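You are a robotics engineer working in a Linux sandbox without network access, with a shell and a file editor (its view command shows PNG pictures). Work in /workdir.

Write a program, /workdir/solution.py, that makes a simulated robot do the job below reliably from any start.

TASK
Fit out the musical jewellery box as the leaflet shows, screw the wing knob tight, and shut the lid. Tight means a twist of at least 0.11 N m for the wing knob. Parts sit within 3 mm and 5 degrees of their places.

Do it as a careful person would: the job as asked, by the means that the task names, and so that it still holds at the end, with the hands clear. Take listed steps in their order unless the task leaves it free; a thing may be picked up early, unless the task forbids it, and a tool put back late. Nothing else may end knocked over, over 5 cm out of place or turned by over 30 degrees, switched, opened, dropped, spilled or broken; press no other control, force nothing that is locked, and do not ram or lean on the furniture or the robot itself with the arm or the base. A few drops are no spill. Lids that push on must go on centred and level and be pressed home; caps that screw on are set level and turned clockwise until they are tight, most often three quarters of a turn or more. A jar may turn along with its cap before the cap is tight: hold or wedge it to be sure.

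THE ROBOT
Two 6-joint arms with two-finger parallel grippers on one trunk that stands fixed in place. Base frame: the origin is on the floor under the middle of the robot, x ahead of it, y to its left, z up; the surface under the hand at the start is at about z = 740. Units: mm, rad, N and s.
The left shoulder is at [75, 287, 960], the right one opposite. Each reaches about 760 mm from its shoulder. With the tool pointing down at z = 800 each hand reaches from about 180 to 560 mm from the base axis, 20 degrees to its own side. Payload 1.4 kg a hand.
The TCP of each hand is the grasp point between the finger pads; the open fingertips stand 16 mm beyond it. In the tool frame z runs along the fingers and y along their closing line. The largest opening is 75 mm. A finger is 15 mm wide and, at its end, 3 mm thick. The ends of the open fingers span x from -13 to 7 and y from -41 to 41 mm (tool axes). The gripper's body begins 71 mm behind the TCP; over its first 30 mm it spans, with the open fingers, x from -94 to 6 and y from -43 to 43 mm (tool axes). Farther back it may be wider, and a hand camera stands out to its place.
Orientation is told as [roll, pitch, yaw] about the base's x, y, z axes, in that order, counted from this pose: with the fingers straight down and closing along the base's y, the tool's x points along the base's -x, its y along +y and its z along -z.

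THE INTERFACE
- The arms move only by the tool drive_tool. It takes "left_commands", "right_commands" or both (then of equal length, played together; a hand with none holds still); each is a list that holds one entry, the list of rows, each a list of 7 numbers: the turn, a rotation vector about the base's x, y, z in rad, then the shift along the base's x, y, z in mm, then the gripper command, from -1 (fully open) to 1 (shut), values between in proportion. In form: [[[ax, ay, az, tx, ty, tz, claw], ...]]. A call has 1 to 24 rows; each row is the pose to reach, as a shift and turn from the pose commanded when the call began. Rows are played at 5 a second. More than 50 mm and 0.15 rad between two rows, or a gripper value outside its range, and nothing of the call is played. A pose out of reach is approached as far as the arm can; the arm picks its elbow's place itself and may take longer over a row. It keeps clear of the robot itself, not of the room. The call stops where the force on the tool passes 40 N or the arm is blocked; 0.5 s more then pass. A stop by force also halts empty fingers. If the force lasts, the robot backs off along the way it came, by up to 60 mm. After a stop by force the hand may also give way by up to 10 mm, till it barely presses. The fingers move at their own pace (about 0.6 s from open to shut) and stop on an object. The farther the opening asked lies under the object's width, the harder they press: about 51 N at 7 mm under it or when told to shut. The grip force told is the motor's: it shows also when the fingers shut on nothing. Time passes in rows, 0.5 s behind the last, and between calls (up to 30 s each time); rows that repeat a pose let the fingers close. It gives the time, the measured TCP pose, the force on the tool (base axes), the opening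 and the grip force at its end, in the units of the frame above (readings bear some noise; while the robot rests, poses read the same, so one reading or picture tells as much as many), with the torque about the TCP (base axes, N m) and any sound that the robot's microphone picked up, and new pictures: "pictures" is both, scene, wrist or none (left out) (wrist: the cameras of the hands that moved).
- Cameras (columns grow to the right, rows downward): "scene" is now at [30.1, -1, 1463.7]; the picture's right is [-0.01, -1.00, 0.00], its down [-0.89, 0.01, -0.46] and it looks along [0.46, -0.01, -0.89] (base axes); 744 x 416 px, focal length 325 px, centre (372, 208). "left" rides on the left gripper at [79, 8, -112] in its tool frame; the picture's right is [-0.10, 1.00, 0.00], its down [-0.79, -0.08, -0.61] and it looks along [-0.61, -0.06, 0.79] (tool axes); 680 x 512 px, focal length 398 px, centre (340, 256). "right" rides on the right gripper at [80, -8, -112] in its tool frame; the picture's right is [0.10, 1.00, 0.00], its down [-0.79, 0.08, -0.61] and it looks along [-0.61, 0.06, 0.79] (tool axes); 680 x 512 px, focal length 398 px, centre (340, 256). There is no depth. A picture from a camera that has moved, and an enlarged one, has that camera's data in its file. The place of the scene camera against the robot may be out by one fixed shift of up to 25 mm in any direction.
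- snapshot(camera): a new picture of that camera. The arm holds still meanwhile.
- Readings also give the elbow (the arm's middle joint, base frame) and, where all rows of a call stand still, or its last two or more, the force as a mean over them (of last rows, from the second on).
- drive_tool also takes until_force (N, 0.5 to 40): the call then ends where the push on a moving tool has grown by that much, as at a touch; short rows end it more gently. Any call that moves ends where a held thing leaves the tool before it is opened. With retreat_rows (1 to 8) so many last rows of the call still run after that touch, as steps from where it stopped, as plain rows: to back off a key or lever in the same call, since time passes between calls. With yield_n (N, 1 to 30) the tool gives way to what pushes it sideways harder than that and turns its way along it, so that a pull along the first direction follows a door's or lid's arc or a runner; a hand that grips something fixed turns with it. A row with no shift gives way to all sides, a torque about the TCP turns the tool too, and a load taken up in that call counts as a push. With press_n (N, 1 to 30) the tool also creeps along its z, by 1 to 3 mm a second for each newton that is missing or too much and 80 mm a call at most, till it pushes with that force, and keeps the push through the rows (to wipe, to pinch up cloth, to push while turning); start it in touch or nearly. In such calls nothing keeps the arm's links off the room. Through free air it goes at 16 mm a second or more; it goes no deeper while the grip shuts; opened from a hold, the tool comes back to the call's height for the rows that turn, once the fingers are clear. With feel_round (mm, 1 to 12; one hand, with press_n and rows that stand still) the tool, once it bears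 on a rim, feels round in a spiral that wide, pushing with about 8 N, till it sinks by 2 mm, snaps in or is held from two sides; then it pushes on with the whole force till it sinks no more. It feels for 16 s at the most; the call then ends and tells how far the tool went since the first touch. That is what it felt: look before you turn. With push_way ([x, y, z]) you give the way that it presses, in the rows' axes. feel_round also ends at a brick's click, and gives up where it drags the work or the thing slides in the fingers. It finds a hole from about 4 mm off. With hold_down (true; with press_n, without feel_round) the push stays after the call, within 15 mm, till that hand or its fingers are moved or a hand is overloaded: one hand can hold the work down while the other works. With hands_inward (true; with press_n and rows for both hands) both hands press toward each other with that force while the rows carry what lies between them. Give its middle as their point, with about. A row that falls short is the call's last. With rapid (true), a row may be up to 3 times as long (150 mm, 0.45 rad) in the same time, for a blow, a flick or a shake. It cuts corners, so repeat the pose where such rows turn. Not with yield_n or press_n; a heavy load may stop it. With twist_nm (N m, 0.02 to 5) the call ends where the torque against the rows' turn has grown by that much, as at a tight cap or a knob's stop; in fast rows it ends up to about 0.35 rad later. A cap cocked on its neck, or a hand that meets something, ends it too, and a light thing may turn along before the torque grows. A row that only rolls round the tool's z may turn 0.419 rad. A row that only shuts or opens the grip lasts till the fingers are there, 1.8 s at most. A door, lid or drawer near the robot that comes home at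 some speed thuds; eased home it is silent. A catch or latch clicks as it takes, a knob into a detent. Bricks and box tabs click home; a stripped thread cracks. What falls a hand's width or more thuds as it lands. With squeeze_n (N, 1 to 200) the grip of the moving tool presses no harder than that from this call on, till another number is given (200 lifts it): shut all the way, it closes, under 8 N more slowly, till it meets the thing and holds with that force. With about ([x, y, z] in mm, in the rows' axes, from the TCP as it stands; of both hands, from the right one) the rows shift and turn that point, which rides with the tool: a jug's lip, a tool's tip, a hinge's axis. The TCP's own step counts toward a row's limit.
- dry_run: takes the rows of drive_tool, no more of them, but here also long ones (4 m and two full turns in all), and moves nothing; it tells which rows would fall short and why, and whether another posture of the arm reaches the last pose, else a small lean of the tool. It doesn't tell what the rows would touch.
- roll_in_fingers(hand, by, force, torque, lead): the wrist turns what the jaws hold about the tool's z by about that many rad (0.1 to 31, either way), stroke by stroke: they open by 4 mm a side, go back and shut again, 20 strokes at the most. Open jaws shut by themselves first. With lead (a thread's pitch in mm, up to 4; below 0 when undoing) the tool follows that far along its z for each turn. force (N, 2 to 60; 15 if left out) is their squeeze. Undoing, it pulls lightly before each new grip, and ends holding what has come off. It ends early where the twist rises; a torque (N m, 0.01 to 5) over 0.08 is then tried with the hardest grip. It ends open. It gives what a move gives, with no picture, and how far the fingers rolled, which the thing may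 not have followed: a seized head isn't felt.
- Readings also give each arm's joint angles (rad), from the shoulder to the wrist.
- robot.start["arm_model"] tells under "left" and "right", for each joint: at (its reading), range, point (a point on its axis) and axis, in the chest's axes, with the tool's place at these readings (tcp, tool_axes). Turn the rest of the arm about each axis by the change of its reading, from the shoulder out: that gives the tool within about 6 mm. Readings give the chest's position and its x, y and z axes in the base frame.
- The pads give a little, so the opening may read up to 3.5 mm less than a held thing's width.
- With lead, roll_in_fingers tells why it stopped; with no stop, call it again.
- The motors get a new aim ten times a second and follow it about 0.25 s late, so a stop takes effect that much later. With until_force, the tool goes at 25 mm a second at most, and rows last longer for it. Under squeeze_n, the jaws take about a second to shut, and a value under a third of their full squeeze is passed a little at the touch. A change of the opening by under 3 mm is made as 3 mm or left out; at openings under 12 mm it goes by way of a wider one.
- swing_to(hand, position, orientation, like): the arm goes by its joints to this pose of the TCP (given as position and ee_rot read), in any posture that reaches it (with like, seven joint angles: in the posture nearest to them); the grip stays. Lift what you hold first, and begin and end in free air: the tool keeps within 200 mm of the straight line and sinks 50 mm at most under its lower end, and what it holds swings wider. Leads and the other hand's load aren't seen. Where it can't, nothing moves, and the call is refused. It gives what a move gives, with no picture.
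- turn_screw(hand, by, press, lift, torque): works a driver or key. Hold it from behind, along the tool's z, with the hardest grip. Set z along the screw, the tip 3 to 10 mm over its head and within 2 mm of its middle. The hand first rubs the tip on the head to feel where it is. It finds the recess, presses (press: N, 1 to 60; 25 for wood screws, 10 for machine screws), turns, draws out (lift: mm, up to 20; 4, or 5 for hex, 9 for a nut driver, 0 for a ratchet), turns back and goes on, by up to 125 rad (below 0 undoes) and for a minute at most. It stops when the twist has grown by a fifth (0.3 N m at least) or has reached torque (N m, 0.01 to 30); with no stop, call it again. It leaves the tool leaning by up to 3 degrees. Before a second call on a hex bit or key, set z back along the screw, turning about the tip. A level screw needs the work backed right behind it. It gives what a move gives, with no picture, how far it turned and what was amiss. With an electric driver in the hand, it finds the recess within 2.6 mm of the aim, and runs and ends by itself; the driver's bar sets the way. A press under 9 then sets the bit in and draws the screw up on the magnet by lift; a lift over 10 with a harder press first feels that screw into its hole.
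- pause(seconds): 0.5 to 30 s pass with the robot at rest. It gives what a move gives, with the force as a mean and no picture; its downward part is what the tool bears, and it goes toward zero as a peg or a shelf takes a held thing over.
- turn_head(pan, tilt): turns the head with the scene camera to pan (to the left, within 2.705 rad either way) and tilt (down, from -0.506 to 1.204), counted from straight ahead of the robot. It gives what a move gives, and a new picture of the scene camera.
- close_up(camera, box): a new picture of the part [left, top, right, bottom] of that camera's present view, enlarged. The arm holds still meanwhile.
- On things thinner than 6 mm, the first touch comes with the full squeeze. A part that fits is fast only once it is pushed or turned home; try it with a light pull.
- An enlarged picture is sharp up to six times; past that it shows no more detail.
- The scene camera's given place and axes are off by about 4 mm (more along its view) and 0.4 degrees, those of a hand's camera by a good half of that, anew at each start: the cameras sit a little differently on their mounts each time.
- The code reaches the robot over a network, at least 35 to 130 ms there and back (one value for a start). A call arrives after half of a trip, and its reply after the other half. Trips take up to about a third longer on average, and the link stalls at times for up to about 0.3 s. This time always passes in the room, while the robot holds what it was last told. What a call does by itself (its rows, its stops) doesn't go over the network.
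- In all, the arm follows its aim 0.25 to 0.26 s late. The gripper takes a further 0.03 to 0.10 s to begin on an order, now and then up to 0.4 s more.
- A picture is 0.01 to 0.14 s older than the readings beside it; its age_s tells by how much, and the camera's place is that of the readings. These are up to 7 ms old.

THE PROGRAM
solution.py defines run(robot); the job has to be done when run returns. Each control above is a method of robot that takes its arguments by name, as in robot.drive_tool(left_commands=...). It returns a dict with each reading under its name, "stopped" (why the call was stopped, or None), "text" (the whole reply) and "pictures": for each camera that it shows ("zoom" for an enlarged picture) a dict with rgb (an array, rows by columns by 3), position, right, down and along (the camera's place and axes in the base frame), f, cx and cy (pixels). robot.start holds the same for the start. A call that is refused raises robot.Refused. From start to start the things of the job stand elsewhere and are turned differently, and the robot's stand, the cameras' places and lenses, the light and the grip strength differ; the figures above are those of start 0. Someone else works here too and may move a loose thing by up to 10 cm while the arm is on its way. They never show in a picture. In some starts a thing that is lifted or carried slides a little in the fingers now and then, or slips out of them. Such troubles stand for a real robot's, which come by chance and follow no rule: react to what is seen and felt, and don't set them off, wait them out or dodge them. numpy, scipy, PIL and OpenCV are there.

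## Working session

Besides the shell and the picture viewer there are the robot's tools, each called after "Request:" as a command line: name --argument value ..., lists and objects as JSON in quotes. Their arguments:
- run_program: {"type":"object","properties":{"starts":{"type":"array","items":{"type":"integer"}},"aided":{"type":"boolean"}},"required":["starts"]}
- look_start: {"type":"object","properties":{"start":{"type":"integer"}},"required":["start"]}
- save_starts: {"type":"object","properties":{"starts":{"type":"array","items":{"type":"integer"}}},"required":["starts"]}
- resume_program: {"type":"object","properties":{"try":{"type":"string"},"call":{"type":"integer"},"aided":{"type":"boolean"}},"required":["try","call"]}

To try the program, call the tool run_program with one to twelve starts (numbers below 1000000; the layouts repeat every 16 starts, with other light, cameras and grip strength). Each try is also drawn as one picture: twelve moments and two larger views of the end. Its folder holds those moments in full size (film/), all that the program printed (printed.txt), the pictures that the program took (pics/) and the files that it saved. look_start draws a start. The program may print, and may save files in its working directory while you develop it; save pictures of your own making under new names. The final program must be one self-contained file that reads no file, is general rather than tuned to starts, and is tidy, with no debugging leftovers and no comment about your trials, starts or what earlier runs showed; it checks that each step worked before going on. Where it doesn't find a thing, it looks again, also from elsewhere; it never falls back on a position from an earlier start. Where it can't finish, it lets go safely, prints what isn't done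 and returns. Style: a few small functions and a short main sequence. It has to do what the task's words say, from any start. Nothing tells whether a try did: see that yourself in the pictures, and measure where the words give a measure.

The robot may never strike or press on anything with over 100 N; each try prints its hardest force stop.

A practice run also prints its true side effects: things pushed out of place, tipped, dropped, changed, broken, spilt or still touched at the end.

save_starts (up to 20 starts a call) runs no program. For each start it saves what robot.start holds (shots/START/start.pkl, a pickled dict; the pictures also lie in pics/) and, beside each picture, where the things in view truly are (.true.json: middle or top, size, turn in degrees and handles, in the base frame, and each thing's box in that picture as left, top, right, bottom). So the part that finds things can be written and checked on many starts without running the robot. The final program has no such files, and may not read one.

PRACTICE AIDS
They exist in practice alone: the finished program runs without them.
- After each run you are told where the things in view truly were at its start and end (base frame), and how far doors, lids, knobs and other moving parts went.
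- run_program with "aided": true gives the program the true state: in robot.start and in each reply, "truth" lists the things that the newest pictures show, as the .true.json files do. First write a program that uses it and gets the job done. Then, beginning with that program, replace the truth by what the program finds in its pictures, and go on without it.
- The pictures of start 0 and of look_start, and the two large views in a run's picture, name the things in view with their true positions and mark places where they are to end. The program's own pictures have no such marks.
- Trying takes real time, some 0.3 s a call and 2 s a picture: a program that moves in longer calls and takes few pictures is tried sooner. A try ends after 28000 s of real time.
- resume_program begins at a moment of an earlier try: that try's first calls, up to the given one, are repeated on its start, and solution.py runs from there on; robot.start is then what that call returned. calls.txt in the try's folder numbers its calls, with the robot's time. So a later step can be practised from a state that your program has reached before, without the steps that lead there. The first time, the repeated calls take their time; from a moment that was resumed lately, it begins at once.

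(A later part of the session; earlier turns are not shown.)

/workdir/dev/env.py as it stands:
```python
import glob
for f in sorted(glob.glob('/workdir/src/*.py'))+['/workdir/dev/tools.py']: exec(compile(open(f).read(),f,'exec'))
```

Request:
run_program --starts '[20,22,27,31]' --aided true

```text
start 20: the program crashed; ended at 1108 s after 691 calls; force stops 0; side effects: none; picture: runs/039_start20/film.png
truly, at the start (base frame, mm): jewellery box middle [521.0, 61.0, 757.0], turned -85.0 degrees; long divider middle [572.0, 331.0, 761.0], turned -4.0 degrees; short divider middle [569.0, 286.0, 761.0], turned -4.0 degrees; short divider middle [565.0, 241.0, 761.0], turned -4.0 degrees; music movement middle [503.0, -304.0, 757.0], turned -170.0 degrees; movement cover middle [533.0, 410.0, 756.0], turned -4.0 degrees; ring roll middle [384.0, -4.0, 757.0], turned -43.0 degrees; ring roll middle [482.0, -109.0, 757.0], turned 151.0 degrees; ring roll middle [373.0, -330.0, 757.0], turned -134.0 degrees; watch pillow middle [581.0, -210.0, 757.0], turned -168.0 degrees; watch pillow middle [571.0, -132.0, 757.0], turned -10.0 degrees; wing knob middle [339.0, 199.0, 746.0], turned -142.0 degrees; card drawer middle [488.0, 605.0, 755.0], turned -87.0 degrees; parts rest middle [558.0, 408.0, 747.0], turned -4.0 degrees; card drawer middle [488.0, 716.0, 755.0], turned -94.0 degrees; divider rack middle [569.0, 286.0, 748.0], turned -94.0 degrees
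truly, at the end (base frame, mm): jewellery box middle [525.0, 39.0, 757.0], turned -83.0 degrees; long divider middle [524.0, 39.0, 759.0], turned -83.0 degrees; short divider middle [520.0, 73.0, 759.0], turned 7.0 degrees; short divider middle [529.0, 4.0, 759.0], turned 7.0 degrees; music movement middle [553.0, 43.0, 763.0], turned -83.0 degrees; movement cover middle [552.0, 43.0, 771.0], turned -83.0 degrees; ring roll middle [384.0, -4.0, 757.0], turned -43.0 degrees; ring roll middle [482.0, -109.0, 757.0], turned 151.0 degrees; ring roll middle [373.0, -330.0, 757.0], turned -134.0 degrees; watch pillow middle [581.0, -210.0, 757.0], turned -168.0 degrees; watch pillow middle [571.0, -132.0, 757.0], turned -10.0 degrees; earring pad middle [779.0, -351.0, 755.0], turned -32.0 degrees; wing knob middle [497.0, 47.0, 752.0], turned -77.0 degrees; jewellery box glass lid middle [658.0, 56.0, 753.0], turned to 180.0 degrees (shut 0.0, open 180.0); divider rack middle [569.0, 286.0, 748.0], turned -94.0 degrees; leaflet middle [852.0, 81.0, 873.0], turned -83.0 degrees
truly, parts that move: jewellery box glass lid turns from 0 (shut) to 180 (open) degrees: 180 at the start, 180 to 180 on the way, 180 at the end
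the wing knob does not get tight
the box is not where it was
Traceback (most recent call last):
  File "solution.py", line 1944, in run
    if not attempt(b,todo[0][1][1]): break
           ~~~~~~~^^^^^^^^^^^^^^^^^
  File "solution.py", line 1848, in attempt
    step(bench)
    ~~~~^^^^^^^
  File "solution.py", line 1472, in tighten
    hand, lean, first = stroke_plan(bench, knob)
                        ~~~~~~~~~~~^^^^^^^^^^^^^
  File "solution.py", line 1449, in stroke_plan
    plan = min(product(bench.hands, np.radians(range(0, 31, 5)), np.radians((-110, -90, -70))), key=lambda plan: cost(*plan))
  File "solution.py", line 1449, in <lambda>
    plan = min(product(bench.hands, np.radians(range(0, 31, 5)), np.radians((-110, -90, -70))), key=lambda plan: cost(*plan))
                                                                                                                 ~~~~^^^^^^^
  File "solution.py", line 1444, in cost
    poses = [spanner(knob.pose, hand, lean)[0] @ turn('z', first + roll) for roll in np.linspace(0, np.pi, 7)]
             ~~~~~~~^^^^^^^^^^^^^^^^^^^^^^^
  File "solution.py", line 1437, in spanner
    T = flat(*knob[:2, 3], bearing(hand, knob), knob[2, 3] + 18 + (gap / 2 + 3) * np.sin(lean))
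              ~~~~^^^^^^^
TypeError: 'NoneType' object is not subscriptable

start 22: the program crashed; ended at 345 s after 271 calls; force stops 0; side effects: music short is still touched; picture: runs/039_start22/film.png
truly, at the start (base frame, mm): jewellery box middle [507.0, -33.0, 757.0], turned -174.0 degrees; long divider middle [353.0, 208.0, 761.0], turned -13.0 degrees; short divider middle [342.0, 164.0, 761.0], turned -13.0 degrees; short divider middle [332.0, 120.0, 761.0], turned -13.0 degrees; music movement middle [305.0, -313.0, 757.0], turned 11.0 degrees; movement cover middle [510.0, 317.0, 756.0], turned 24.0 degrees; ring roll middle [285.0, -143.0, 757.0], turned -17.0 degrees; ring roll middle [386.0, -300.0, 757.0], turned 93.0 degrees; ring roll middle [331.0, -140.0, 757.0], turned -2.0 degrees; watch pillow middle [492.0, -400.0, 757.0], turned 156.0 degrees; watch pillow middle [588.0, -303.0, 757.0], turned 175.0 degrees; earring pad middle [392.0, -381.0, 755.0], turned 10.0 degrees; wing knob middle [427.0, 368.0, 746.0], turned -83.0 degrees; divider rack middle [342.0, 164.0, 748.0], turned -103.0 degrees; jewellery box glass lid middle [520.0, -167.0, 753.0], turned to 180.0 degrees (shut 0.0, open 180.0); parts rest middle [533.0, 327.0, 747.0], turned 24.0 degrees
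truly, at the end (base frame, mm): jewellery box middle [190.0, -454.0, 925.0], turned -143.0 degrees; long divider middle [190.0, -454.0, 927.0], turned 37.0 degrees; short divider middle [342.0, 161.0, 761.0], turned -13.0 degrees; short divider middle [159.0, -470.0, 938.0], turned 129.0 degrees; music movement middle [305.0, -313.0, 757.0], turned 11.0 degrees; movement cover middle [510.0, 317.0, 756.0], turned 24.0 degrees; ring roll middle [285.0, -143.0, 757.0], turned -17.0 degrees; ring roll middle [386.0, -300.0, 757.0], turned 93.0 degrees; ring roll middle [331.0, -140.0, 757.0], turned -2.0 degrees; watch pillow middle [492.0, -400.0, 757.0], turned 156.0 degrees; watch pillow middle [590.0, -313.0, 757.0], turned 177.0 degrees; earring pad middle [392.0, -381.0, 755.0], turned 10.0 degrees; wing knob middle [427.0, 368.0, 746.0], turned -83.0 degrees; jewellery box glass lid middle [264.0, -546.0, 991.0], turned to 180.0 degrees (shut 0.0, open 180.0); card drawer middle [388.0, 504.0, 755.0], turned -87.0 degrees; card drawer middle [388.0, 615.0, 755.0], turned -94.0 degrees
truly, parts that move: jewellery box glass lid turns from 0 (shut) to 180 (open) degrees: 180 at the start, 180 to 180 on the way, 180 at the end
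the short divider does not go in
the box is not where it was
the box is not to be seen
Traceback (most recent call last):
  File "solution.py", line 1944, in run
    if not attempt(b,todo[0][1][1]): break
           ~~~~~~~^^^^^^^^^^^^^^^^^
  File "solution.py", line 1847, in attempt
    recover(bench, keep=count % 3 > 0)
    ~~~~~~~^^^^^^^^^^^^^^^^^^^^^^^^^^^
  File "solution.py", line 1838, in recover
    put_aside(bench, hand)
    ~~~~~~~~~^^^^^^^^^^^^^
  File "solution.py", line 1811, in put_aside
    for (x, y), yaw in product(bench.spots(thing, 8), np.radians(range(0, 360, 30))):
                               ~~~~~~~~~~~^^^^^^^^^^
  File "solution.py", line 1023, in spots
    and not any((abs(apply(inv(self.box.pose), (*p, TABLE))[:2] - (0, y)) < (112, 67)).all() for y in (0, 135))]
            ~~~^^^^^^^^^^^^^^^^^^^^^^^^^^^^^^^^^^^^^^^^^^^^^^^^^^^^^^^^^^^^^^^^^^^^^^^^^^^^^^^^^^^^^^^^^^^^^^^^
  File "solution.py", line 1023, in <genexpr>
    and not any((abs(apply(inv(self.box.pose), (*p, TABLE))[:2] - (0, y)) < (112, 67)).all() for y in (0, 135))]
                           ~~~^^^^^^^^^^^^^^^
  File "solution.py", line 35, in inv
    M[:3, :3], M[:3, 3] = T[:3, :3].T, -T[:3, :3].T @ T[:3, 3]
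                          ~^^^^^^^^
TypeError: 'NoneType' object is not subscriptable

start 27: the program ran to its end; ended at 1434 s after 756 calls; force stops 0; side effects: none; picture: runs/039_start27/film.png
truly, at the start (base frame, mm): jewellery box middle [503.0, -44.0, 757.0], turned -96.0 degrees; long divider middle [566.0, 255.0, 761.0], turned -9.0 degrees; short divider middle [558.0, 211.0, 761.0], turned -9.0 degrees; short divider middle [551.0, 166.0, 761.0], turned -9.0 degrees; music movement middle [321.0, -312.0, 757.0], turned -119.0 degrees; movement cover middle [528.0, 367.0, 756.0], turned -25.0 degrees; ring roll middle [376.0, -22.0, 757.0], turned 168.0 degrees; ring roll middle [594.0, -259.0, 757.0], turned 117.0 degrees; ring roll middle [626.0, -320.0, 757.0], turned -52.0 degrees; watch pillow middle [466.0, -262.0, 757.0], turned 168.0 degrees; watch pillow middle [320.0, -189.0, 757.0], turned -109.0 degrees; earring pad middle [488.0, -351.0, 755.0], turned 26.0 degrees; wing knob middle [335.0, 162.0, 746.0], turned -39.0 degrees; divider rack middle [558.0, 211.0, 748.0], turned -99.0 degrees; jewellery box glass lid middle [636.0, -58.0, 753.0], turned to 180.0 degrees (shut 0.0, open 180.0); parts rest middle [551.0, 357.0, 747.0], turned -25.0 degrees
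truly, at the end (base frame, mm): jewellery box middle [503.0, -44.0, 757.0], turned -96.0 degrees; long divider middle [503.0, -44.0, 759.0], turned -96.0 degrees; short divider middle [507.0, -9.0, 759.0], turned -6.0 degrees; short divider middle [499.0, -79.0, 759.0], turned -6.0 degrees; movement cover middle [533.0, -50.0, 774.0], turned -96.0 degrees; ring roll middle [376.0, -22.0, 757.0], turned 168.0 degrees; ring roll middle [594.0, -259.0, 757.0], turned 117.0 degrees; ring roll middle [626.0, -320.0, 757.0], turned -52.0 degrees; watch pillow middle [466.0, -262.0, 757.0], turned 168.0 degrees; watch pillow middle [320.0, -189.0, 757.0], turned -109.0 degrees; earring pad middle [488.0, -351.0, 755.0], turned 26.0 degrees; wing knob middle [549.0, -49.0, 790.0], turned 137.0 degrees; card drawer middle [438.0, 554.0, 755.0], turned -87.0 degrees; card drawer middle [438.0, 665.0, 755.0], turned -94.0 degrees; brooch pad middle [570.0, 555.0, 751.0], turned -87.0 degrees
truly, parts that move: jewellery box glass lid turns from 0 (shut) to 180 (open) degrees: 180 at the start, 180 to 180 on the way, 180 at the end
the right hand does not reach there
no wing knob is to be seen
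no wing knob is to be seen
no wing knob is to be seen
no wing knob is to be seen
no wing knob is to be seen
left: ['fit the wing knob', 'screw the wing knob tight', 'fit the ring roll', 'fit the ring roll', 'fit the ring roll', 'fit the earring pad', 'fit the pillow', 'fit the pillow', 'shut the lid', 'put the box back']

start 31: the program ran to its end; ended at 591 s after 385 calls; force stops 0; side effects: none; picture: runs/039_start31/film.png
truly, at the start (base frame, mm): jewellery box middle [514.0, -84.0, 757.0], turned -91.0 degrees; long divider middle [472.0, 171.0, 761.0], turned 13.0 degrees; short divider middle [482.0, 127.0, 761.0], turned 13.0 degrees; short divider middle [491.0, 83.0, 761.0], turned 13.0 degrees; music movement middle [542.0, -379.0, 757.0], turned 46.0 degrees; movement cover middle [498.0, 258.0, 756.0], turned -2.0 degrees; ring roll middle [626.0, -324.0, 757.0], turned -92.0 degrees; ring roll middle [409.0, -130.0, 757.0], turned 176.0 degrees; ring roll middle [599.0, -267.0, 757.0], turned 114.0 degrees; watch pillow middle [305.0, -240.0, 757.0], turned -136.0 degrees; watch pillow middle [708.0, -369.0, 757.0], turned 14.0 degrees; earring pad middle [498.0, -466.0, 755.0], turned -176.0 degrees; wing knob middle [459.0, 352.0, 746.0], turned -170.0 degrees; card drawer middle [438.0, 454.0, 755.0], turned -87.0 degrees; card drawer middle [438.0, 565.0, 755.0], turned -94.0 degrees; brooch pad middle [570.0, 455.0, 751.0], turned -87.0 degrees
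truly, at the end (base frame, mm): jewellery box middle [514.0, -83.0, 757.0], turned -91.0 degrees; long divider middle [514.0, -83.0, 759.0], turned 89.0 degrees; short divider middle [514.0, -49.0, 759.0], turned -1.0 degrees; short divider middle [514.0, -119.0, 759.0], turned -1.0 degrees; music movement middle [544.0, -83.0, 763.0], turned -91.0 degrees; movement cover middle [345.0, -46.0, 742.0], turned -58.0 degrees; ring roll middle [626.0, -324.0, 757.0], turned -92.0 degrees; ring roll middle [409.0, -130.0, 757.0], turned 176.0 degrees; ring roll middle [599.0, -267.0, 757.0], turned 114.0 degrees; watch pillow middle [305.0, -240.0, 757.0], turned -136.0 degrees; watch pillow middle [708.0, -369.0, 757.0], turned 14.0 degrees; earring pad middle [498.0, -466.0, 755.0], turned -176.0 degrees; wing knob middle [459.0, 352.0, 746.0], turned -170.0 degrees; card drawer middle [438.0, 565.0, 755.0], turned -94.0 degrees; card drawer middle [438.0, 454.0, 755.0], turned -87.0 degrees; ring pad middle [570.0, 565.0, 751.0], turned -93.0 degrees
truly, parts that move: jewellery box glass lid turns from 0 (shut) to 180 (open) degrees: 180 at the start, 180 to 180 on the way, 180 at the end
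a move was cut short: stopped in row 8 (right hand): the held thing left the tool; the commanded pose is now the measured one
no hand can move the cover
no hand can move the cover
no hand can move the cover
no hand can move the cover
no hand can move the cover
the right hand does not reach there
the right hand does not reach there
the right hand does not reach there
the right hand does not reach there
the right hand does not reach there
left: ['fit the cover', 'fit the wing knob', 'screw the wing knob tight', 'fit the ring roll', 'fit the ring roll', 'fit the ring roll', 'fit the earring pad', 'fit the pillow', 'fit the pillow', 'shut the lid', 'put the box back']
```

```bash
cd /workdir; cut -c1-200 runs/039_start22/notes.txt
```

```text
0 0s CHECKPOINT 0 0
0 0s STEP fit the long divider
14 14s survey []
19 32s learn left 0.73 [-5.9 28.5 -0.3 0.2 1.0 2.2]
26 50s learn right 0.73 [-2.4 21.8 -2.7 -1.0 0.2 0.3]
26 50s way long divider 6.02 [('left', 30, 5.1, 25.1, 0), ('left', 30, 5.1, 12.1, 0)]
31 65s sight rack 0.70 [0.7 -1.6 -1.3 0.3 0.3 0.1]
33 67s sight long divider 0.71 [-0.3 -0.4 0.0 0.1 -0.0 0.0]
42 76s seize 4.20 5.10
45 80s held 0.68 [1.1 -0.1 1.0 -0.2 0.3 -0.1]
45 80s way long divider 5.14 [('left', False, 5.1, 0, 0), ('left', 30, 5.1, 12.1, 0)]
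49 88s held 0.74 [0.2 0.1 -0.2 -0.1 0.1 0.0]
49 88s sight box 0.72 [0.1 -1.4 0.8 -0.4 -0.0 0.2]
51 91s held 0.73 [0.1 -0.0 -0.1 -0.0 0.0 0.1]
51 91s sight box 0.72 [-0.8 -1.1 -0.2 -0.2 0.1 0.0]
71 112s peck [-2.6 0.3 -2.7 0.3 0.4 -0.1] 1.25 [-0.2 -0.7 1.3 0.4 0.6 0.1]
72 112s held 0.79 [0.3 -0.1 -0.5 0.0 -0.0 0.1]
72 112s sight box 0.67 [-1.2 -1.2 0.7 0.0 0.1 -0.1]
72 112s release [0.4 0.4 0.8 0.4 0.5 0.1]
77 119s sight box 0.69 [1.7 1.9 0.8 -0.0 0.0 0.1]
77 119s inspect long divider 0.78 [-0.5 0.4 0.4 0.3 0.1 -0.0]
78 119s TRUTH long divider [ 0.  0. 19.] 0 {'tilt': 0, 'foot_top_z': [746.0, 772.0]}
78 119s CHECKPOINT 1 78
78 119s STEP fit the short divider
78 119s way short divider 3.02 [('right', 10, 5.1, 25.1, 0), ('right', 10, 5.1, 12.1, 0)]
85 138s sight rack 0.67 [-0.6 -1.3 6.0 0.2 -0.1 -0.2]
87 140s sight short divider 0.77 [-0.8 0.5 0.4 -0.1 0.0 0.1]
96 150s seize 4.20 5.10
99 153s held 0.73 [-0.4 0.3 -0.5 -0.7 -0.3 -0.2]
99 153s way short divider 2.59 [('right', False, 5.1, 0, 0), ('right', 10, 5.1, 12.1, 0)]
103 165s held 0.86 [0.2 -0.3 -0.9 0.1 0.6 -0.2]
103 165s sight box 0.72 [0.4 1.1 -6.2 0.1 0.5 -0.4]
105 168s held 0.87 [0.6 0.0 -0.7 -0.0 0.4 -0.0]
105 168s sight box 0.71 [-1.4 2.1 -0.3 -0.1 0.1 0.2]
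114 179s peck [0.5 -0.1 0.5 -0.0 -0.1 0.0] 27.64 [1.1 -0.8 27.6 0.0 -0.1 -0.1]
123 188s peck [-0.4 -0.2 -0.1 -0.1 0.2 -0.0] 27.68 [0.7 -0.1 27.7 -0.1 -0.1 0.1]
134 198s peck [0.1 -0.9 -0.5 -0.1 0.2 0.0] 27.73 [0.8 -0.2 27.7 -0.0 -0.2 0.0]
148 212s peck [0.2 0.4 -0.3 0.1 -0.2 0.0] 16.42 [-0.7 2.2 16.4 0.1 0.4 0.1]
161 225s peck [-1.2 1.1 -0.7 0.1 0.1 0.2] 16.41 [-0.3 1.2 16.4 0.3 -0.0 0.1]
174 238s peck [-0.2 -0.6 -1.5 0.3 -0.6 -0.0] 15.73 [0.8 -1.7 15.7 0.5 -0.4 -0.1]
188 251s peck [-1.0 0.7 -0.4 0.2 -0.3 -0.2] 15.42 [-0.3 0.1 15.4 0.1 -0.0 -0.1]
208 271s peck [-1.6 -0.3 1.5 0.5 0.2 0.5] 13.69 [-1.9 -0.3 13.7 0.5 0.4 0.4]
221 284s peck [0.4 1.2 -0.4 0.3 0.4 0.1] 14.48 [0.5 1.0 14.5 0.3 0.4 0.1]
231 294s peck [-1.7 0.5 -1.1 -0.1 0.3 0.0] 14.38 [-1.5 0.5 14.4 0.1 0.5 -0.1]
249 313s peck [2.2 -2.1 1.0 0.1 -0.6 -0.0] 12.62 [1.7 -2.0 12.6 0.3 -0.3 -0.1]
249 313s TROUBLE the short divider does not go in
250 313s TRUTH lid [180.0] [([508.0, -36.0, 757.0], -175.0)]
252 316s held 0.88 [0.1 0.1 -1.1 -0.0 0.2 -0.1]
252 316s way short divider 2.65 [('right', False, 5.1, 0, 0), ('right', 9, 5.1, 12.1, 0)]
255 319s held 0.90 [1.0 -0.0 -0.5 -0.1 0.3 -0.0]
255 319s sight box 0.35 [-1.5 -9.3 13.3 0.3 0.5 1.1]
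255 319s TROUBLE the box is not where it was
256 319s TRUTH lid [180.0] [([498.0, -39.0, 783.0], -175.0)]
258 327s held 0.89 [0.8 -0.0 -0.5 -0.0 0.2 -0.0]
269 333s survey ['box', 'long divider', 'short divider', 'ring roll', 'ring roll', 'ring roll']
269 333s TROUBLE the box is not to be seen
270 333s TRUTH lid [180.0] [([190.0, -454.0, 925.0], -143.0)]
271 333s held 0.89 [0.4 -0.0 -0.4 -0.0 0.1 -0.0]
```

View /workdir/runs/039_start22/film.png

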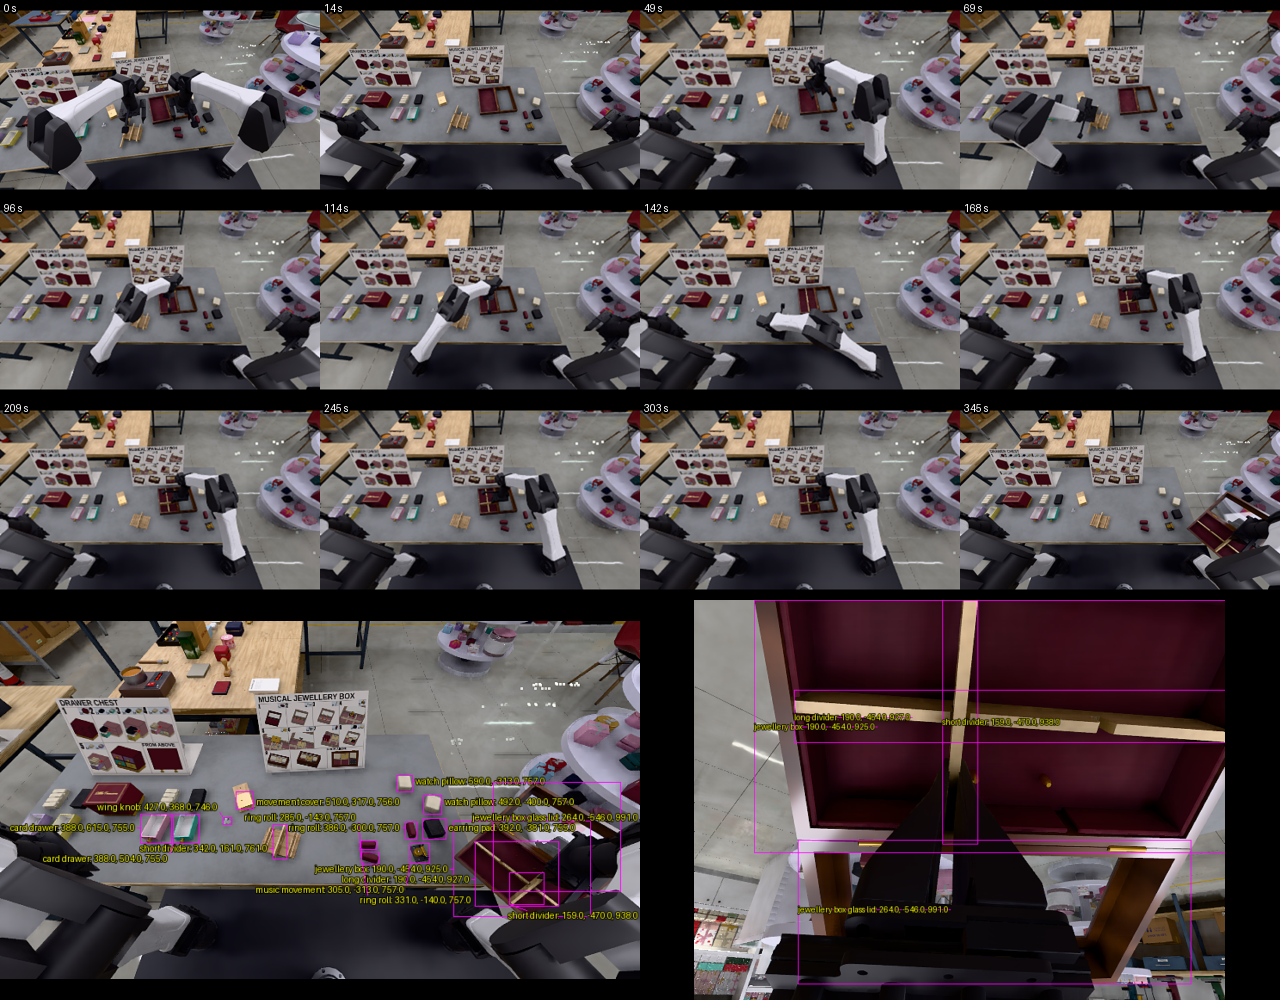

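```bash
cd /workdir; cat dev/tr.py; python3 dev/tr.py 039_start22 105 250 right | cut -c1-170 | awk 'NR%2==1'
```

```text
exec(open('/workdir/dev/env.py').read())
np.set_printoptions(suppress=True,precision=2,linewidth=200)
run,a,b,h=sys.argv[1],int(sys.argv[2]),int(sys.argv[3]),sys.argv[4]
L=pickle.load(open(f'/workdir/runs/{run}/log.pkl','rb'))
for n in range(a,b+1):
    c=L[n-1]; r=c['r']
    if 'left_position' in r:
        T=toolpose(r,h); print(n,len(c['kw'].get(h+'_commands',[[]])[0]),apply(T,(0,0,TIP)).round(1),'roll %.0f'%(heading(T)/DEG),'gap',r[h+'_finger_gap'],'gf',r[h+'_finger_force'],r[h+'_contact_force'],r[h+'_torque'],r.get('sound') or '',(r['stopped'] or '')[:60])
106 4 [474.4 -62.  789.1] roll 95 gap 4.2 gf 55.6 [-1.4, -1.7, 1.0] [0.02, 0.01, 0.0]  
108 2 [474.6 -60.5 786. ] roll 96 gap 4.2 gf 56.2 [0.1, -1.2, -0.1] [0.01, -0.03, -0.01]  
110 2 [474.7 -61.5 784.2] roll 95 gap 4.2 gf 56.0 [0.1, -0.7, 0.0] [0.01, -0.04, 0.02]  
112 2 [475.3 -61.5 782.6] roll 95 gap 4.2 gf 56.0 [0.1, 0.5, 1.3] [-0.09, -0.04, -0.02]  
114 2 [475.6 -62.2 782.6] roll 95 gap 4.2 gf 55.8 [-2.0, -0.3, 0.1] [-0.09, -0.05, -0.02]  
116 2 [474.9 -60.5 784.2] roll 96 gap 4.2 gf 56.1 [-0.6, -1.3, -0.1] [0.01, -0.05, 0.01]  
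118 2 [475.4 -61.9 783.5] roll 96 gap 4.2 gf 55.9 [-2.7, -1.0, -0.3] [-0.02, -0.06, -0.01]  
120 2 [475.4 -62.4 782.7] roll 95 gap 4.2 gf 56.2 [2.1, 0.6, 1.5] [-0.05, -0.02, -0.01]  
122 2 [475.9 -62.8 782.6] roll 95 gap 4.2 gf 56.0 [-0.9, 0.3, 1.5] [-0.07, -0.06, -0.02]  
124 2 [474.4 -62.1 782.7] roll 95 gap 4.2 gf 56.3 [-2.4, -1.3, 0.6] [0.0, -0.01, 0.01]  
126 2 [474.3 -61.6 783.7] roll 95 gap 4.2 gf 56.2 [-3.1, -1.8, -0.5] [-0.01, -0.03, 0.01]  
128 2 [475.5 -62.3 785.3] roll 95 gap 4.2 gf 55.6 [-0.5, -0.7, -0.7] [-0.02, 0.02, -0.03]  
130 2 [474.7 -62.3 783.7] roll 95 gap 4.2 gf 56.0 [-0.6, -0.4, 1.5] [0.01, 0.02, 0.0]  
132 2 [475.5 -61.9 782.6] roll 95 gap 4.2 gf 55.9 [0.9, 1.3, 1.5] [-0.13, 0.01, -0.02]  
134 2 [475.3 -61.6 782.7] roll 95 gap 4.2 gf 55.9 [4.3, 1.9, 2.9] [-0.19, 0.03, 0.01]  
136 2 [474.9 -62.1 783.6] roll 95 gap 4.2 gf 56.3 [-1.7, -0.3, -0.7] [-0.02, 0.02, 0.0]  
138 2 [474.2 -59.8 783.8] roll 96 gap 4.2 gf 55.7 [-1.3, 0.1, -1.1] [-0.03, -0.01, 0.01]  
140 2 [474.7 -61.  783.8] roll 95 gap 4.2 gf 55.6 [-1.7, -1.0, -0.1] [-0.01, -0.01, 0.01]  
142 2 [475.4 -61.1 782. ] roll 95 gap 4.2 gf 56.1 [-1.2, -0.1, -1.0] [-0.01, -0.01, -0.03]  
144 2 [474.9 -60.8 776.4] roll 95 gap 4.2 gf 55.9 [-1.3, -0.9, -0.3] [0.04, -0.01, -0.01]  
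146 2 [474.8 -61.3 771.7] roll 95 gap 4.2 gf 56.1 [-1.2, 0.4, -0.6] [0.02, -0.06, -0.03]  
148 2 [474.  -59.2 771.3] roll 95 gap 4.2 gf 55.7 [2.9, -1.0, 0.3] [0.14, 0.05, -0.01]  
150 2 [474.6 -61.6 771.5] roll 95 gap 4.2 gf 55.8 [-3.0, -0.6, -0.8] [0.03, -0.02, -0.03]  
152 2 [474.6 -61.4 771.8] roll 95 gap 4.2 gf 55.8 [-0.4, 0.5, -1.4] [0.04, 0.01, -0.04]  
154 2 [473.7 -60.4 771.8] roll 96 gap 4.2 gf 56.1 [-0.6, -0.8, -0.9] [0.05, 0.02, -0.01]  
156 2 [473.6 -60.7 772. ] roll 96 gap 4.2 gf 56.3 [2.4, 1.0, -0.9] [0.06, 0.04, -0.05]  
158 2 [473.4 -60.3 772.1] roll 96 gap 4.2 gf 55.9 [4.0, -0.3, -0.4] [0.16, 0.06, 0.03]  
160 2 [473.7 -60.8 771.3] roll 95 gap 4.2 gf 56.2 [2.7, -0.8, 0.2] [0.03, 0.03, -0.02]  
162 2 [474.6 -61.3 771.3] roll 95 gap 4.2 gf 56.3 [-1.2, -2.4, 0.5] [0.09, 0.01, -0.05]  
164 2 [474.5 -61.4 771.5] roll 95 gap 4.2 gf 55.9 [0.2, 0.9, -0.7] [-0.03, 0.03, 0.01]  
166 2 [474.3 -60.9 771.6] roll 95 gap 4.2 gf 56.0 [2.1, 0.0, 0.3] [0.03, 0.06, 0.02]  
168 2 [474.3 -61.5 771.4] roll 95 gap 4.2 gf 55.5 [4.6, 0.4, 1.2] [0.13, 0.06, 0.04]  
170 2 [474.5 -62.7 771.3] roll 95 gap 4.2 gf 56.0 [3.8, 1.0, 0.8] [0.03, 0.04, 0.01]  
172 2 [474.4 -61.9 770.5] roll 95 gap 4.2 gf 56.0 [1.2, 1.0, 0.7] [0.06, 0.0, 0.0]  
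174 2 [475.2 -63.2 770.4] roll 95 gap 4.2 gf 56.2 [1.6, 0.4, -0.8] [0.04, 0.02, 0.03]  
176 2 [476.5 -64.4 770.4] roll 95 gap 4.2 gf 56.3 [1.8, -0.6, 0.6] [0.16, 0.04, -0.02]  
178 2 [472.5 -64.1 771.6] roll 96 gap 4.2 gf 55.8 [-0.4, -2.0, -1.8] [0.22, 0.01, -0.03]  
180 2 [472.1 -59.8 770.8] roll 95 gap 4.2 gf 55.5 [1.9, -0.4, -0.3] [0.32, -0.02, -0.02]  
182 2 [473.  -60.8 770.9] roll 95 gap 4.2 gf 55.8 [3.1, 1.7, -0.6] [0.1, 0.02, 0.01]  
184 2 [473.4 -60.7 771.7] roll 95 gap 4.2 gf 56.0 [1.8, 0.7, -2.3] [0.09, 0.07, 0.05]  
186 2 [474.  -60.8 770.7] roll 95 gap 4.2 gf 55.9 [-0.2, -0.1, -0.1] [-0.01, -0.04, 0.02]  
188 2 [474.2 -61.3 770.3] roll 95 gap 4.2 gf 56.5 [-3.7, -0.2, -0.5] [0.0, -0.04, -0.09]  
190 2 [473.8 -61.6 770.7] roll 95 gap 4.2 gf 56.3 [-0.9, -1.0, 0.2] [0.0, -0.01, -0.03]  
192 2 [473.  -61.5 772. ] roll 95 gap 4.2 gf 56.1 [-0.1, 0.4, 0.7] [0.02, 0.02, -0.05]  
194 2 [473.4 -61.5 772.3] roll 95 gap 4.2 gf 56.2 [-1.0, -0.1, 0.5] [0.04, -0.01, -0.01]  
196 2 [473.2 -61.1 772.4] roll 95 gap 4.2 gf 56.3 [-0.1, 0.5, 0.1] [0.0, 0.03, -0.02]  
198 2 [473.2 -61.8 773.1] roll 96 gap 4.2 gf 56.1 [-1.9, -1.4, -0.2] [0.02, -0.03, 0.07]  
200 2 [473.3 -62.4 772.6] roll 96 gap 4.2 gf 56.6 [2.6, 1.1, 0.1] [-0.01, 0.02, -0.04]  
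202 2 [473.  -62.  770.1] roll 96 gap 4.2 gf 56.3 [0.0, -0.2, -0.2] [0.1, 0.0, 0.03]  
204 2 [472.8 -61.7 769.9] roll 96 gap 4.2 gf 56.1 [2.0, -0.3, 1.3] [0.03, 0.01, 0.02]  
206 2 [473.4 -62.7 768.3] roll 96 gap 4.2 gf 56.2 [-0.4, -0.5, 0.3] [0.12, -0.08, 0.03]  
208 2 [472.8 -61.7 768.4] roll 96 gap 4.2 gf 56.0 [2.9, 0.1, 0.6] [0.15, 0.01, 0.01]  
210 2 [474.6 -60.3 768.6] roll 95 gap 4.2 gf 55.4 [0.6, 1.2, 0.4] [0.03, 0.02, 0.03]  
212 2 [475.5 -62.2 769. ] roll 95 gap 4.2 gf 55.5 [-4.5, -0.5, -1.3] [0.14, 0.04, 0.04]  
214 2 [474.6 -60.  770. ] roll 96 gap 4.2 gf 55.8 [-3.1, -2.5, -2.3] [0.28, 0.01, -0.02]  
216 2 [474.6 -59.9 769.9] roll 96 gap 4.2 gf 56.0 [1.8, -1.0, -0.4] [0.26, 0.06, -0.08]  
218 2 [475.1 -60.3 769.6] roll 95 gap 4.2 gf 56.1 [1.6, 0.3, 0.7] [0.07, 0.06, 0.0]  
220 2 [475.1 -60.5 769.3] roll 95 gap 4.2 gf 55.8 [3.0, 0.4, 0.7] [0.14, 0.0, 0.04]  
222 2 [474.2 -60.2 769.9] roll 95 gap 4.2 gf 56.1 [-0.8, 0.2, -1.9] [0.22, -0.02, -0.02]  
224 2 [473.3 -61.7 770. ] roll 95 gap 4.2 gf 55.9 [-2.0, -1.1, -1.9] [0.29, 0.04, -0.09]  
226 2 [473.4 -61.9 769.9] roll 95 gap 4.2 gf 55.8 [0.4, -0.3, 0.3] [0.27, 0.0, -0.01]  
228 2 [472.9 -60.9 769.9] roll 95 gap 4.2 gf 55.5 [-1.6, 0.3, -1.5] [0.23, 0.0, -0.02]  
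230 2 [472.9 -60.6 769.5] roll 95 gap 4.2 gf 56.4 [-2.3, -1.8, 0.1] [0.32, -0.02, 0.02]  
232 4 [479.9 -72.1 769.4] roll 95 gap 4.2 gf 55.6 [-0.9, -4.1, 0.5] [0.44, -0.02, 0.0]  
234 4 [476.9 -68.7 772.4] roll 95 gap 4.2 gf 56.1 [0.5, -0.8, -2.7] [0.28, 0.02, 0.03]  
236 2 [477.1 -64.3 770. ] roll 95 gap 4.2 gf 56.8 [1.5, 1.3, -0.8] [0.12, 0.04, -0.01]  
238 2 [475.6 -65.1 772.5] roll 95 gap 4.2 gf 56.1 [-0.1, -0.1, 0.7] [0.02, -0.01, -0.02]  
240 2 [475.7 -64.  772.5] roll 95 gap 4.2 gf 56.5 [-1.7, 0.0, 0.1] [0.0, -0.02, -0.03]  
242 2 [475.8 -64.3 771.1] roll 95 gap 4.2 gf 55.9 [3.1, 2.2, 0.8] [-0.06, 0.02, 0.01]  
244 2 [475.8 -63.  768.7] roll 95 gap 4.2 gf 56.2 [-2.4, 0.1, -0.4] [0.1, -0.05, -0.02]  
246 2 [475.6 -62.9 767.7] roll 95 gap 4.2 gf 55.4 [1.1, 0.0, 0.4] [0.14, 0.0, 0.0]  
248 2 [475.7 -62.9 767.2] roll 95 gap 4.2 gf 56.0 [0.4, -0.8, 0.6] [0.13, 0.01, -0.06]  
```

```bash
cd /workdir; grep -v -E " (held|sight|CHECKPOINT) " runs/039_start20/notes.txt | cut -c1-170
```

```text
0 0s STEP fit the long divider
13 11s survey []
17 32s learn left 0.72 [-13.4 -10.1 3.6 -3.1 -0.9 -1.2]
24 49s learn right 0.62 [-9.4 25.6 8.2 2.9 -0.6 -1.0]
24 49s way long divider 4.22 [('left', 20, 5.1, 25.1, 0), ('left', 20, 5.1, 12.1, 0)]
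41 79s seize 4.00 5.10
44 83s way long divider 3.69 [('left', False, 5.1, 0, 0), ('left', 19, 5.1, 12.1, 0)]
64 109s peck [0.4 0.1 0.3 -0.0 -0.2 0.0] 25.06 [0.4 -1.9 25.1 -0.3 -0.4 -0.1]
72 118s peck [-0.4 0.1 0.6 -0.1 -0.3 -0.0] 25.41 [1.1 -0.9 25.4 -0.3 -0.8 -0.0]
92 138s peck [1.0 -0.7 0.8 -0.3 -0.5 0.1] 0.56 [-1.7 -1.0 0.6 0.5 1.2 -0.1]
93 138s release [0.2 0.4 1.7 0.8 1.2 -0.1]
98 146s inspect long divider 0.77 [-0.2 -0.1 -0.1 -0.0 -0.6 -0.1]
99 146s TRUTH long divider [ 0.  0. 19.] 0 {'tilt': 0, 'foot_top_z': [746.0, 772.0]}
99 146s STEP fit the short divider
99 146s way short divider 3.69 [('left', 20, 5.1, 25.1, 0), ('left', 20, 5.1, 12.1, 0)]
110 162s seize 4.00 5.10
113 166s way short divider 3.18 [('left', False, 5.1, 0, 0), ('left', 19, 5.1, 12.1, 0)]
128 186s peck [0.1 -0.3 -0.5 -0.1 -0.0 0.0] 26.09 [1.5 -2.0 26.1 -0.3 -0.2 0.0]
147 206s peck [-0.1 0.5 -0.3 -0.2 -0.3 0.0] 0.01 [0.3 -0.5 0.0 -0.1 0.2 0.0]
148 206s release [0.6 0.3 0.3 -0.1 0.2 -0.1]
153 213s inspect short divider 0.88 [-0.8 -0.9 2.6 -2.8 -0.4 0.2]
154 213s TRUTH short divider [34.1  0.  19. ] 0 {'tilt': 0, 'foot_top_z': [746.0, 772.0]}
154 213s STEP fit the short divider
154 213s way short divider 2.79 [('left', 10, 5.1, 25.1, 0), ('left', 10, 5.1, 12.1, 0)]
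169 234s seize 4.00 5.10
172 238s way short divider 2.36 [('left', False, 5.1, 0, 0), ('left', 10, 5.1, 12.1, 0)]
188 259s peck [0.0 -0.2 0.2 0.0 -0.0 0.1] 27.74 [-0.5 -0.4 27.7 0.1 0.1 -0.0]
203 274s peck [-0.2 0.3 -0.5 -0.2 -0.3 0.2] 0.80 [-1.1 -1.8 0.8 0.1 0.5 -0.2]
204 274s release [-0.8 0.0 1.3 -0.0 0.5 -0.1]
209 282s inspect short divider 0.83 [-0.4 -0.3 2.5 -1.2 -0.6 0.3]
210 282s TRUTH short divider [-35.    1.1  19. ] 0 {'tilt': 0, 'foot_top_z': [746.0, 772.0]}
210 282s STEP fit the movement
210 282s way movement 8.48 [('right', 40, 26, 46, 0), ('right', 40, 26, 33, 0)]
227 312s seize 24.80 26
230 316s way movement 8.57 [('right', False, 26, 0, 0), ('right', 40, 26, 33, 0)]
251 350s peck [-0.1 0.3 -7.3 -0.8 1.4 -0.2] 2.26 [1.7 -0.6 2.3 -0.7 0.4 -0.3]
252 350s release [-1.9 -0.8 1.6 -0.3 -0.7 -0.6]
257 363s inspect movement 0.56 [-0.7 -0.6 1.5 0.0 -1.3 -0.5]
258 363s TRUTH music movement [ 0.5 29.1 23. ] 0 {'tilt': 0, 'foot_top_z': [746.0, 781.0]}
258 363s STEP fit the cover
258 363s way cover 5.52 [('left', 20, 62, 75, 0), ('left', 20, 62, 69, 3)]
272 392s seize 61.20 62
275 396s way cover 5.81 [('left', False, 62, 0, 0), ('left', 20, 62, 69, 4)]
295 424s peck [0.3 1.6 -0.7 -0.0 -0.1 0.2] 0.93 [0.1 -0.6 0.9 0.0 0.1 -0.1]
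296 424s release [-1.2 -2.2 4.6 0.0 0.5 -0.0]
301 432s inspect cover 0.91 [-0.7 -1.5 1.8 -2.6 -1.1 -0.5]
302 432s TRUTH movement cover [ 1.5 29.  33. ] -1 {'tilt': 3, 'foot_top_z': [769.0, 777.0]}
302 432s STEP fit the wing knob
302 432s way wing knob 16.43 [('left', 10, 12, 32, 0), ('right', 0, 4, 20, 0)]
317 462s seize 11.20 12
320 466s way wing knob 16.08 [('left', False, 12, 0, 0), ('right', 0, 4, 20, 0)]
327 486s pass 0.34 [-1.6 7.2 -2.1 -1.3 -1.3 1.1]
329 489s pass 0.31 [1.0 1.0 0.1 -0.1 -0.2 0.2]
333 496s seize 3.20 4
337 505s way wing knob 7.56 [('right', False, 4, 0, 0), ('right', 1, 4, 20, 0)]
345 523s way wing knob 5.42 [('left', 30, 4, 24, 0), ('left', 30, 4, 11, 0)]
360 550s seize 3.20 4
363 554s way wing knob 4.38 [('left', False, 4, 0, 0), ('left', 30, 4, 11, 0)]
386 589s thread 0.88 [-5.3, 1.1, 2.8] [4.2 1.2 -0.4 0.8 -0.5 -95.9]
389 595s probe 4.13 [array([5.3, 1.1, 0.2]), array([ 2.3, -1.6,  1. ]), array([-1. ,  2.2,  0.1])]
394 600s inspect wing knob 0.14 [1.8 0.0 -0.3 0.0 0.2 0.0]
395 600s STEP screw the wing knob tight
395 600s strokes left 20.00 -110.00
401 612s inspect wing knob 0.21 [-3.0 -1.4 0.6 0.2 -0.8 1.9]
404 620s stroke [0.01]
417 641s stroke [0.01, 0.04, 0.02, 0.04, 0.02, 0.06, 0.04, 0.03]
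430 663s stroke [0.03, 0.03, 0.03, 0.06, 0.0, 0.01, 0.02, 0.02]
443 685s stroke [0.02, 0.03, 0.04, 0.04, 0.02, 0.05, 0.06, 0.02]
456 707s stroke [0.05, 0.0, 0.05, 0.03, 0.01, 0.02, 0.05, 0.03]
469 728s stroke [0.02, 0.02, 0.03, 0.02, 0.07, 0.02, 0.03, 0.0]
482 750s stroke [0.01, 0.04, 0.02, 0.06, 0.02, 0.06, 0.04, 0.07]
495 772s stroke [0.04, 0.02, 0.04, 0.05, 0.03, 0.01, 0.04, 0.06]
508 793s stroke [0.02, 0.01, 0.05, 0.06, 0.01, 0.07, 0.04, 0.04]
521 815s stroke [0.03, 0.04, 0.06, 0.05, 0.07, 0.05, 0.07, 0.05]
534 837s stroke [0.04, 0.01, 0.01, 0.03, 0.03, 0.03, 0.04, 0.04]
547 859s stroke [0.01, 0.05, 0.01, 0.06, 0.07, 0.02, 0.08, 0.01]
560 882s stroke [0.06, 0.04, 0.06, 0.03, 0.06, 0.04, 0.02, 0.04]
573 904s stroke [0.01, 0.01, 0.05, 0.02, 0.02, 0.04, 0.07, 0.03]
586 926s stroke [0.03, 0.05, 0.01, 0.04, 0.06, 0.02, 0.0, 0.03]
599 949s stroke [0.03, 0.0, 0.05, 0.04, 0.03, 0.03, 0.02, 0.09]
612 971s stroke [0.01, 0.02, 0.01, 0.03, 0.01, 0.03, 0.05, 0.05]
625 993s stroke [0.01, 0.06, 0.01, 0.02, 0.04, 0.08, 0.01, 0.01]
638 1015s stroke [0.02, 0.04, 0.03, 0.04, 0.03, 0.06, 0.03, 0.04]
651 1038s stroke [0.02, 0.05, 0.02, 0.06, 0.05, 0.05, 0.06, 0.07]
664 1060s stroke [0.03, 0.02, 0.02, 0.03, 0.04, 0.01, 0.05, 0.03]
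677 1083s stroke [0.01, 0.02, 0.03, 0.03, 0.04, 0.03, 0.07, 0.05]
681 1092s TROUBLE the wing knob does not get tight
682 1092s TRUTH lid [180.0] [([525.0, 39.0, 757.0], -83.0)]
684 1096s strokes left 20.00 -110.00
688 1100s TROUBLE the box is not where it was
689 1100s TRUTH lid [180.0] [([525.0, 39.0, 757.0], -83.0)]
```

```bash
cd /workdir; grep -v -E " (held|sight|CHECKPOINT) " runs/039_start27/notes.txt | cut -c1-170 | head -120
```

```text
0 0s STEP fit the long divider
14 14s survey ['cover']
19 34s learn left 0.72 [5.4 -8.5 6.2 -2.3 -1.7 -1.2]
26 50s learn right 0.69 [5.6 13.2 2.8 0.8 -1.3 -0.7]
26 50s way long divider 8.04 [('left', 40, 5.1, 25.1, 0), ('left', 40, 5.1, 12.1, 0)]
40 76s seize 4.10 5.10
43 80s way long divider 6.44 [('left', False, 5.1, 0, 0), ('left', 40, 5.1, 12.1, 0)]
61 105s peck [-0.3 0.2 -1.0 0.0 0.2 0.0] 27.20 [0.3 0.6 27.2 -0.2 0.2 0.0]
81 127s peck [0.3 0.2 -0.3 -0.1 -0.1 0.0] 0.97 [0.1 -1.4 1.0 -0.1 -0.4 -0.1]
82 127s release [-0.8 -2.0 0.4 -0.2 -0.5 -0.2]
87 134s inspect long divider 0.81 [1.1 1.9 1.1 0.3 -0.7 -0.1]
88 134s TRUTH long divider [ 0.9  1.1 19. ] 0 {'tilt': 0, 'foot_top_z': [746.0, 772.0]}
88 134s STEP fit the short divider
88 134s way short divider 5.50 [('left', 30, 5.1, 25.1, 0), ('left', 30, 5.1, 12.1, 0)]
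100 151s seize 4.10 5.10
103 155s way short divider 4.56 [('left', False, 5.1, 0, 0), ('left', 30, 5.1, 12.1, 0)]
124 184s peck [0.2 -1.0 0.4 -0.2 0.1 -0.2] 29.69 [2.4 -1.3 29.7 -0.3 -0.4 0.0]
128 188s peck [0.1 0.0 -1.3 0.0 -0.1 -0.0] 29.15 [0.0 0.0 29.2 0.0 0.0 -0.0]
144 206s peck [1.5 3.0 -0.1 -0.1 -0.0 0.3] 27.64 [-1.4 -4.3 27.6 -0.6 0.1 -0.4]
155 218s peck [0.3 1.2 -0.5 0.1 -0.0 0.0] 28.45 [0.5 0.8 28.5 0.0 0.0 0.1]
180 244s peck [-0.8 0.7 -0.2 0.0 -0.2 -0.0] 1.51 [-1.6 -1.0 1.5 0.1 0.1 -0.2]
181 244s release [-0.6 0.6 1.1 0.4 0.6 -0.2]
186 251s inspect short divider 0.75 [-0.5 0.5 0.8 0.7 0.5 -0.0]
187 251s TRUTH short divider [35.2 -0.3 19. ] 0 {'tilt': 0, 'foot_top_z': [746.0, 772.0]}
187 251s STEP fit the short divider
187 251s way short divider 3.73 [('left', 20, 5.1, 25.1, 0), ('left', 20, 5.1, 12.1, 0)]
202 272s seize 4.10 5.10
205 276s way short divider 3.17 [('left', False, 5.1, 0, 0), ('left', 19, 5.1, 12.1, 0)]
218 295s peck [0.3 0.1 -0.4 -0.0 -0.0 0.1] 26.53 [-0.0 -0.6 26.5 0.1 0.1 0.0]
225 302s peck [0.3 -0.3 0.7 -0.0 -0.0 0.1] 25.68 [-0.1 1.7 25.7 0.1 0.2 0.3]
235 313s peck [0.4 -0.9 0.6 -0.4 -0.5 0.1] 26.40 [2.1 -0.4 26.4 -0.5 -0.7 0.2]
242 321s peck [0.5 0.7 -1.2 -0.3 -0.3 0.2] 25.29 [-0.3 -0.5 25.3 -0.3 -0.2 0.0]
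253 332s peck [-1.2 0.3 -0.2 -0.1 -0.1 -0.0] 1.07 [0.1 -1.1 1.1 -0.0 -0.0 0.1]
254 332s release [-0.1 -0.0 2.0 -0.1 -0.6 0.0]
259 340s inspect short divider 0.73 [-0.2 0.3 2.1 0.4 -0.7 -0.0]
260 340s TRUTH short divider [-35.2   0.3  19. ] 0 {'tilt': 0, 'foot_top_z': [746.0, 772.0]}
260 340s STEP fit the movement
260 340s way movement 4.53 [('right', 20, 26, 46, 0), ('right', 20, 26, 33, 0)]
275 368s seize 24.80 26
278 371s way movement 4.54 [('right', False, 26, 0, 0), ('right', 20, 26, 33, 0)]
304 410s peck [1.1 0.1 2.7 0.6 -0.9 0.0] 1.17 [-0.2 -0.6 1.2 0.2 -0.3 -0.0]
305 410s release [-0.1 -0.7 0.9 0.2 -1.1 -0.4]
310 417s inspect movement 0.60 [-1.2 -0.3 2.1 0.2 -0.7 -0.4]
311 417s TRUTH music movement [ 0.8 30.3 23. ] 0 {'tilt': 0, 'foot_top_z': [746.0, 781.0]}
311 417s STEP fit the cover
323 428s survey ['cover']
327 444s learn left 0.75 [-5.0 -1.0 -1.9 0.2 0.3 0.3]
333 461s learn right 0.67 [-3.5 2.0 -2.6 0.0 0.2 -0.2]
337 476s search left []
340 487s search right []
343 497s search left [array([511., 356., 753.])]
343 497s way cover 7.86 [('left', 30, 62, 75, 0), ('left', 30, 62, 69, 3)]
356 514s seize 61.00 62
359 518s way cover 7.62 [('left', False, 62, 0, 0), ('left', 29, 62, 75, 0)]
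367 534s way cover 5.11 [('right', 20, 62, 75, 0), ('right', 20, 62, 69, 3)]
390 568s seize 61.40 62
393 572s way cover 6.05 [('right', False, 62, 0, 0), ('right', 19, 62, 69, 3)]
406 594s peck [0.3 -0.1 -0.5 0.1 -0.0 -0.1] 1.13 [0.0 0.7 1.1 0.1 0.4 -0.0]
407 594s release [1.0 -2.4 3.1 0.1 -0.8 0.0]
412 602s inspect cover 0.79 [0.8 -2.1 3.4 0.2 -0.9 -0.0]
413 602s TRUTH movement cover [ 2.8 30.5 34. ] 0 {'tilt': 0, 'foot_top_z': [772.0, 777.0]}
413 602s STEP fit the wing knob
413 602s way wing knob 13.20 [('left', 10, 12, 32, 0), ('right', 30, 4, 11, 0)]
429 640s seize 11.10 12
432 644s way wing knob 12.87 [('left', False, 12, 0, 0), ('right', 30, 4, 11, 0)]
439 665s pass 0.40 [8.0 -1.1 -0.4 0.1 -0.1 0.0]
441 667s pass 0.38 [0.3 0.3 -0.3 -0.1 0.0 0.0]
451 680s seize 3.00 4
455 689s way wing knob 4.29 [('right', False, 4, 0, 0), ('right', 29, 4, 11, 0)]
475 723s thread 3.97 [-5.1, -5.2, 2.9] [1.6 0.2 3.6 0.5 0.0 -95.5]
478 729s probe 6.82 [array([ 2.7, -1.2,  5. ]), array([4.9, 3.6, 0.7]), array([5.3, 2.1, 1.4])]
481 733s TROUBLE the right hand does not reach there
482 733s TRUTH lid [180.0] [([503.0, -44.0, 757.0], -96.0)]
496 745s survey []
500 759s learn left 0.71 [-3.5 -2.9 2.8 -0.9 0.2 0.0]
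506 776s learn right 0.63 [-0.0 -0.1 -0.3 -0.1 0.1 0.0]
510 790s search left []
513 802s search right []
516 811s search left []
519 819s search right []
522 828s search left []
525 838s search right []
528 848s search left []
531 856s search right []
534 865s search left []
537 874s search right []
537 874s TROUBLE no wing knob is to be seen
538 874s TRUTH lid [180.0] [([503.0, -44.0, 757.0], -96.0)]
550 883s survey []
554 897s learn left 0.71 [-0.4 -0.8 -0.4 -0.1 -0.0 -0.1]
560 914s learn right 0.63 [-0.3 -0.1 0.0 0.1 0.1 0.0]
564 928s search left []
567 940s search right []
570 949s search left []
573 957s search right []
576 966s search left []
579 976s search right []
582 986s search left []
585 994s search right []
588 1003s search left []
591 1013s search right []
591 1013s TROUBLE no wing knob is to be seen
592 1013s TRUTH lid [180.0] [([503.0, -44.0, 757.0], -96.0)]
604 1022s survey []
608 1034s learn left 0.70 [-0.3 -0.3 0.3 -0.0 0.0 -0.1]
614 1051s learn right 0.63 [0.2 0.1 -0.0 0.0 -0.1 0.0]
618 1065s search left []
621 1077s search right []
624 1086s search left []
627 1094s search right []
630 1103s search left []
633 1113s search right []
636 1123s search left []
639 1131s search right []
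642 1140s search left []
645 1150s search right []
645 1150s TROUBLE no wing knob is to be seen
646 1150s TRUTH lid [180.0] [([503.0, -44.0, 757.0], -96.0)]
658 1159s survey []
662 1173s learn left 0.71 [0.7 1.2 -0.5 0.1 -0.0 0.1]
```

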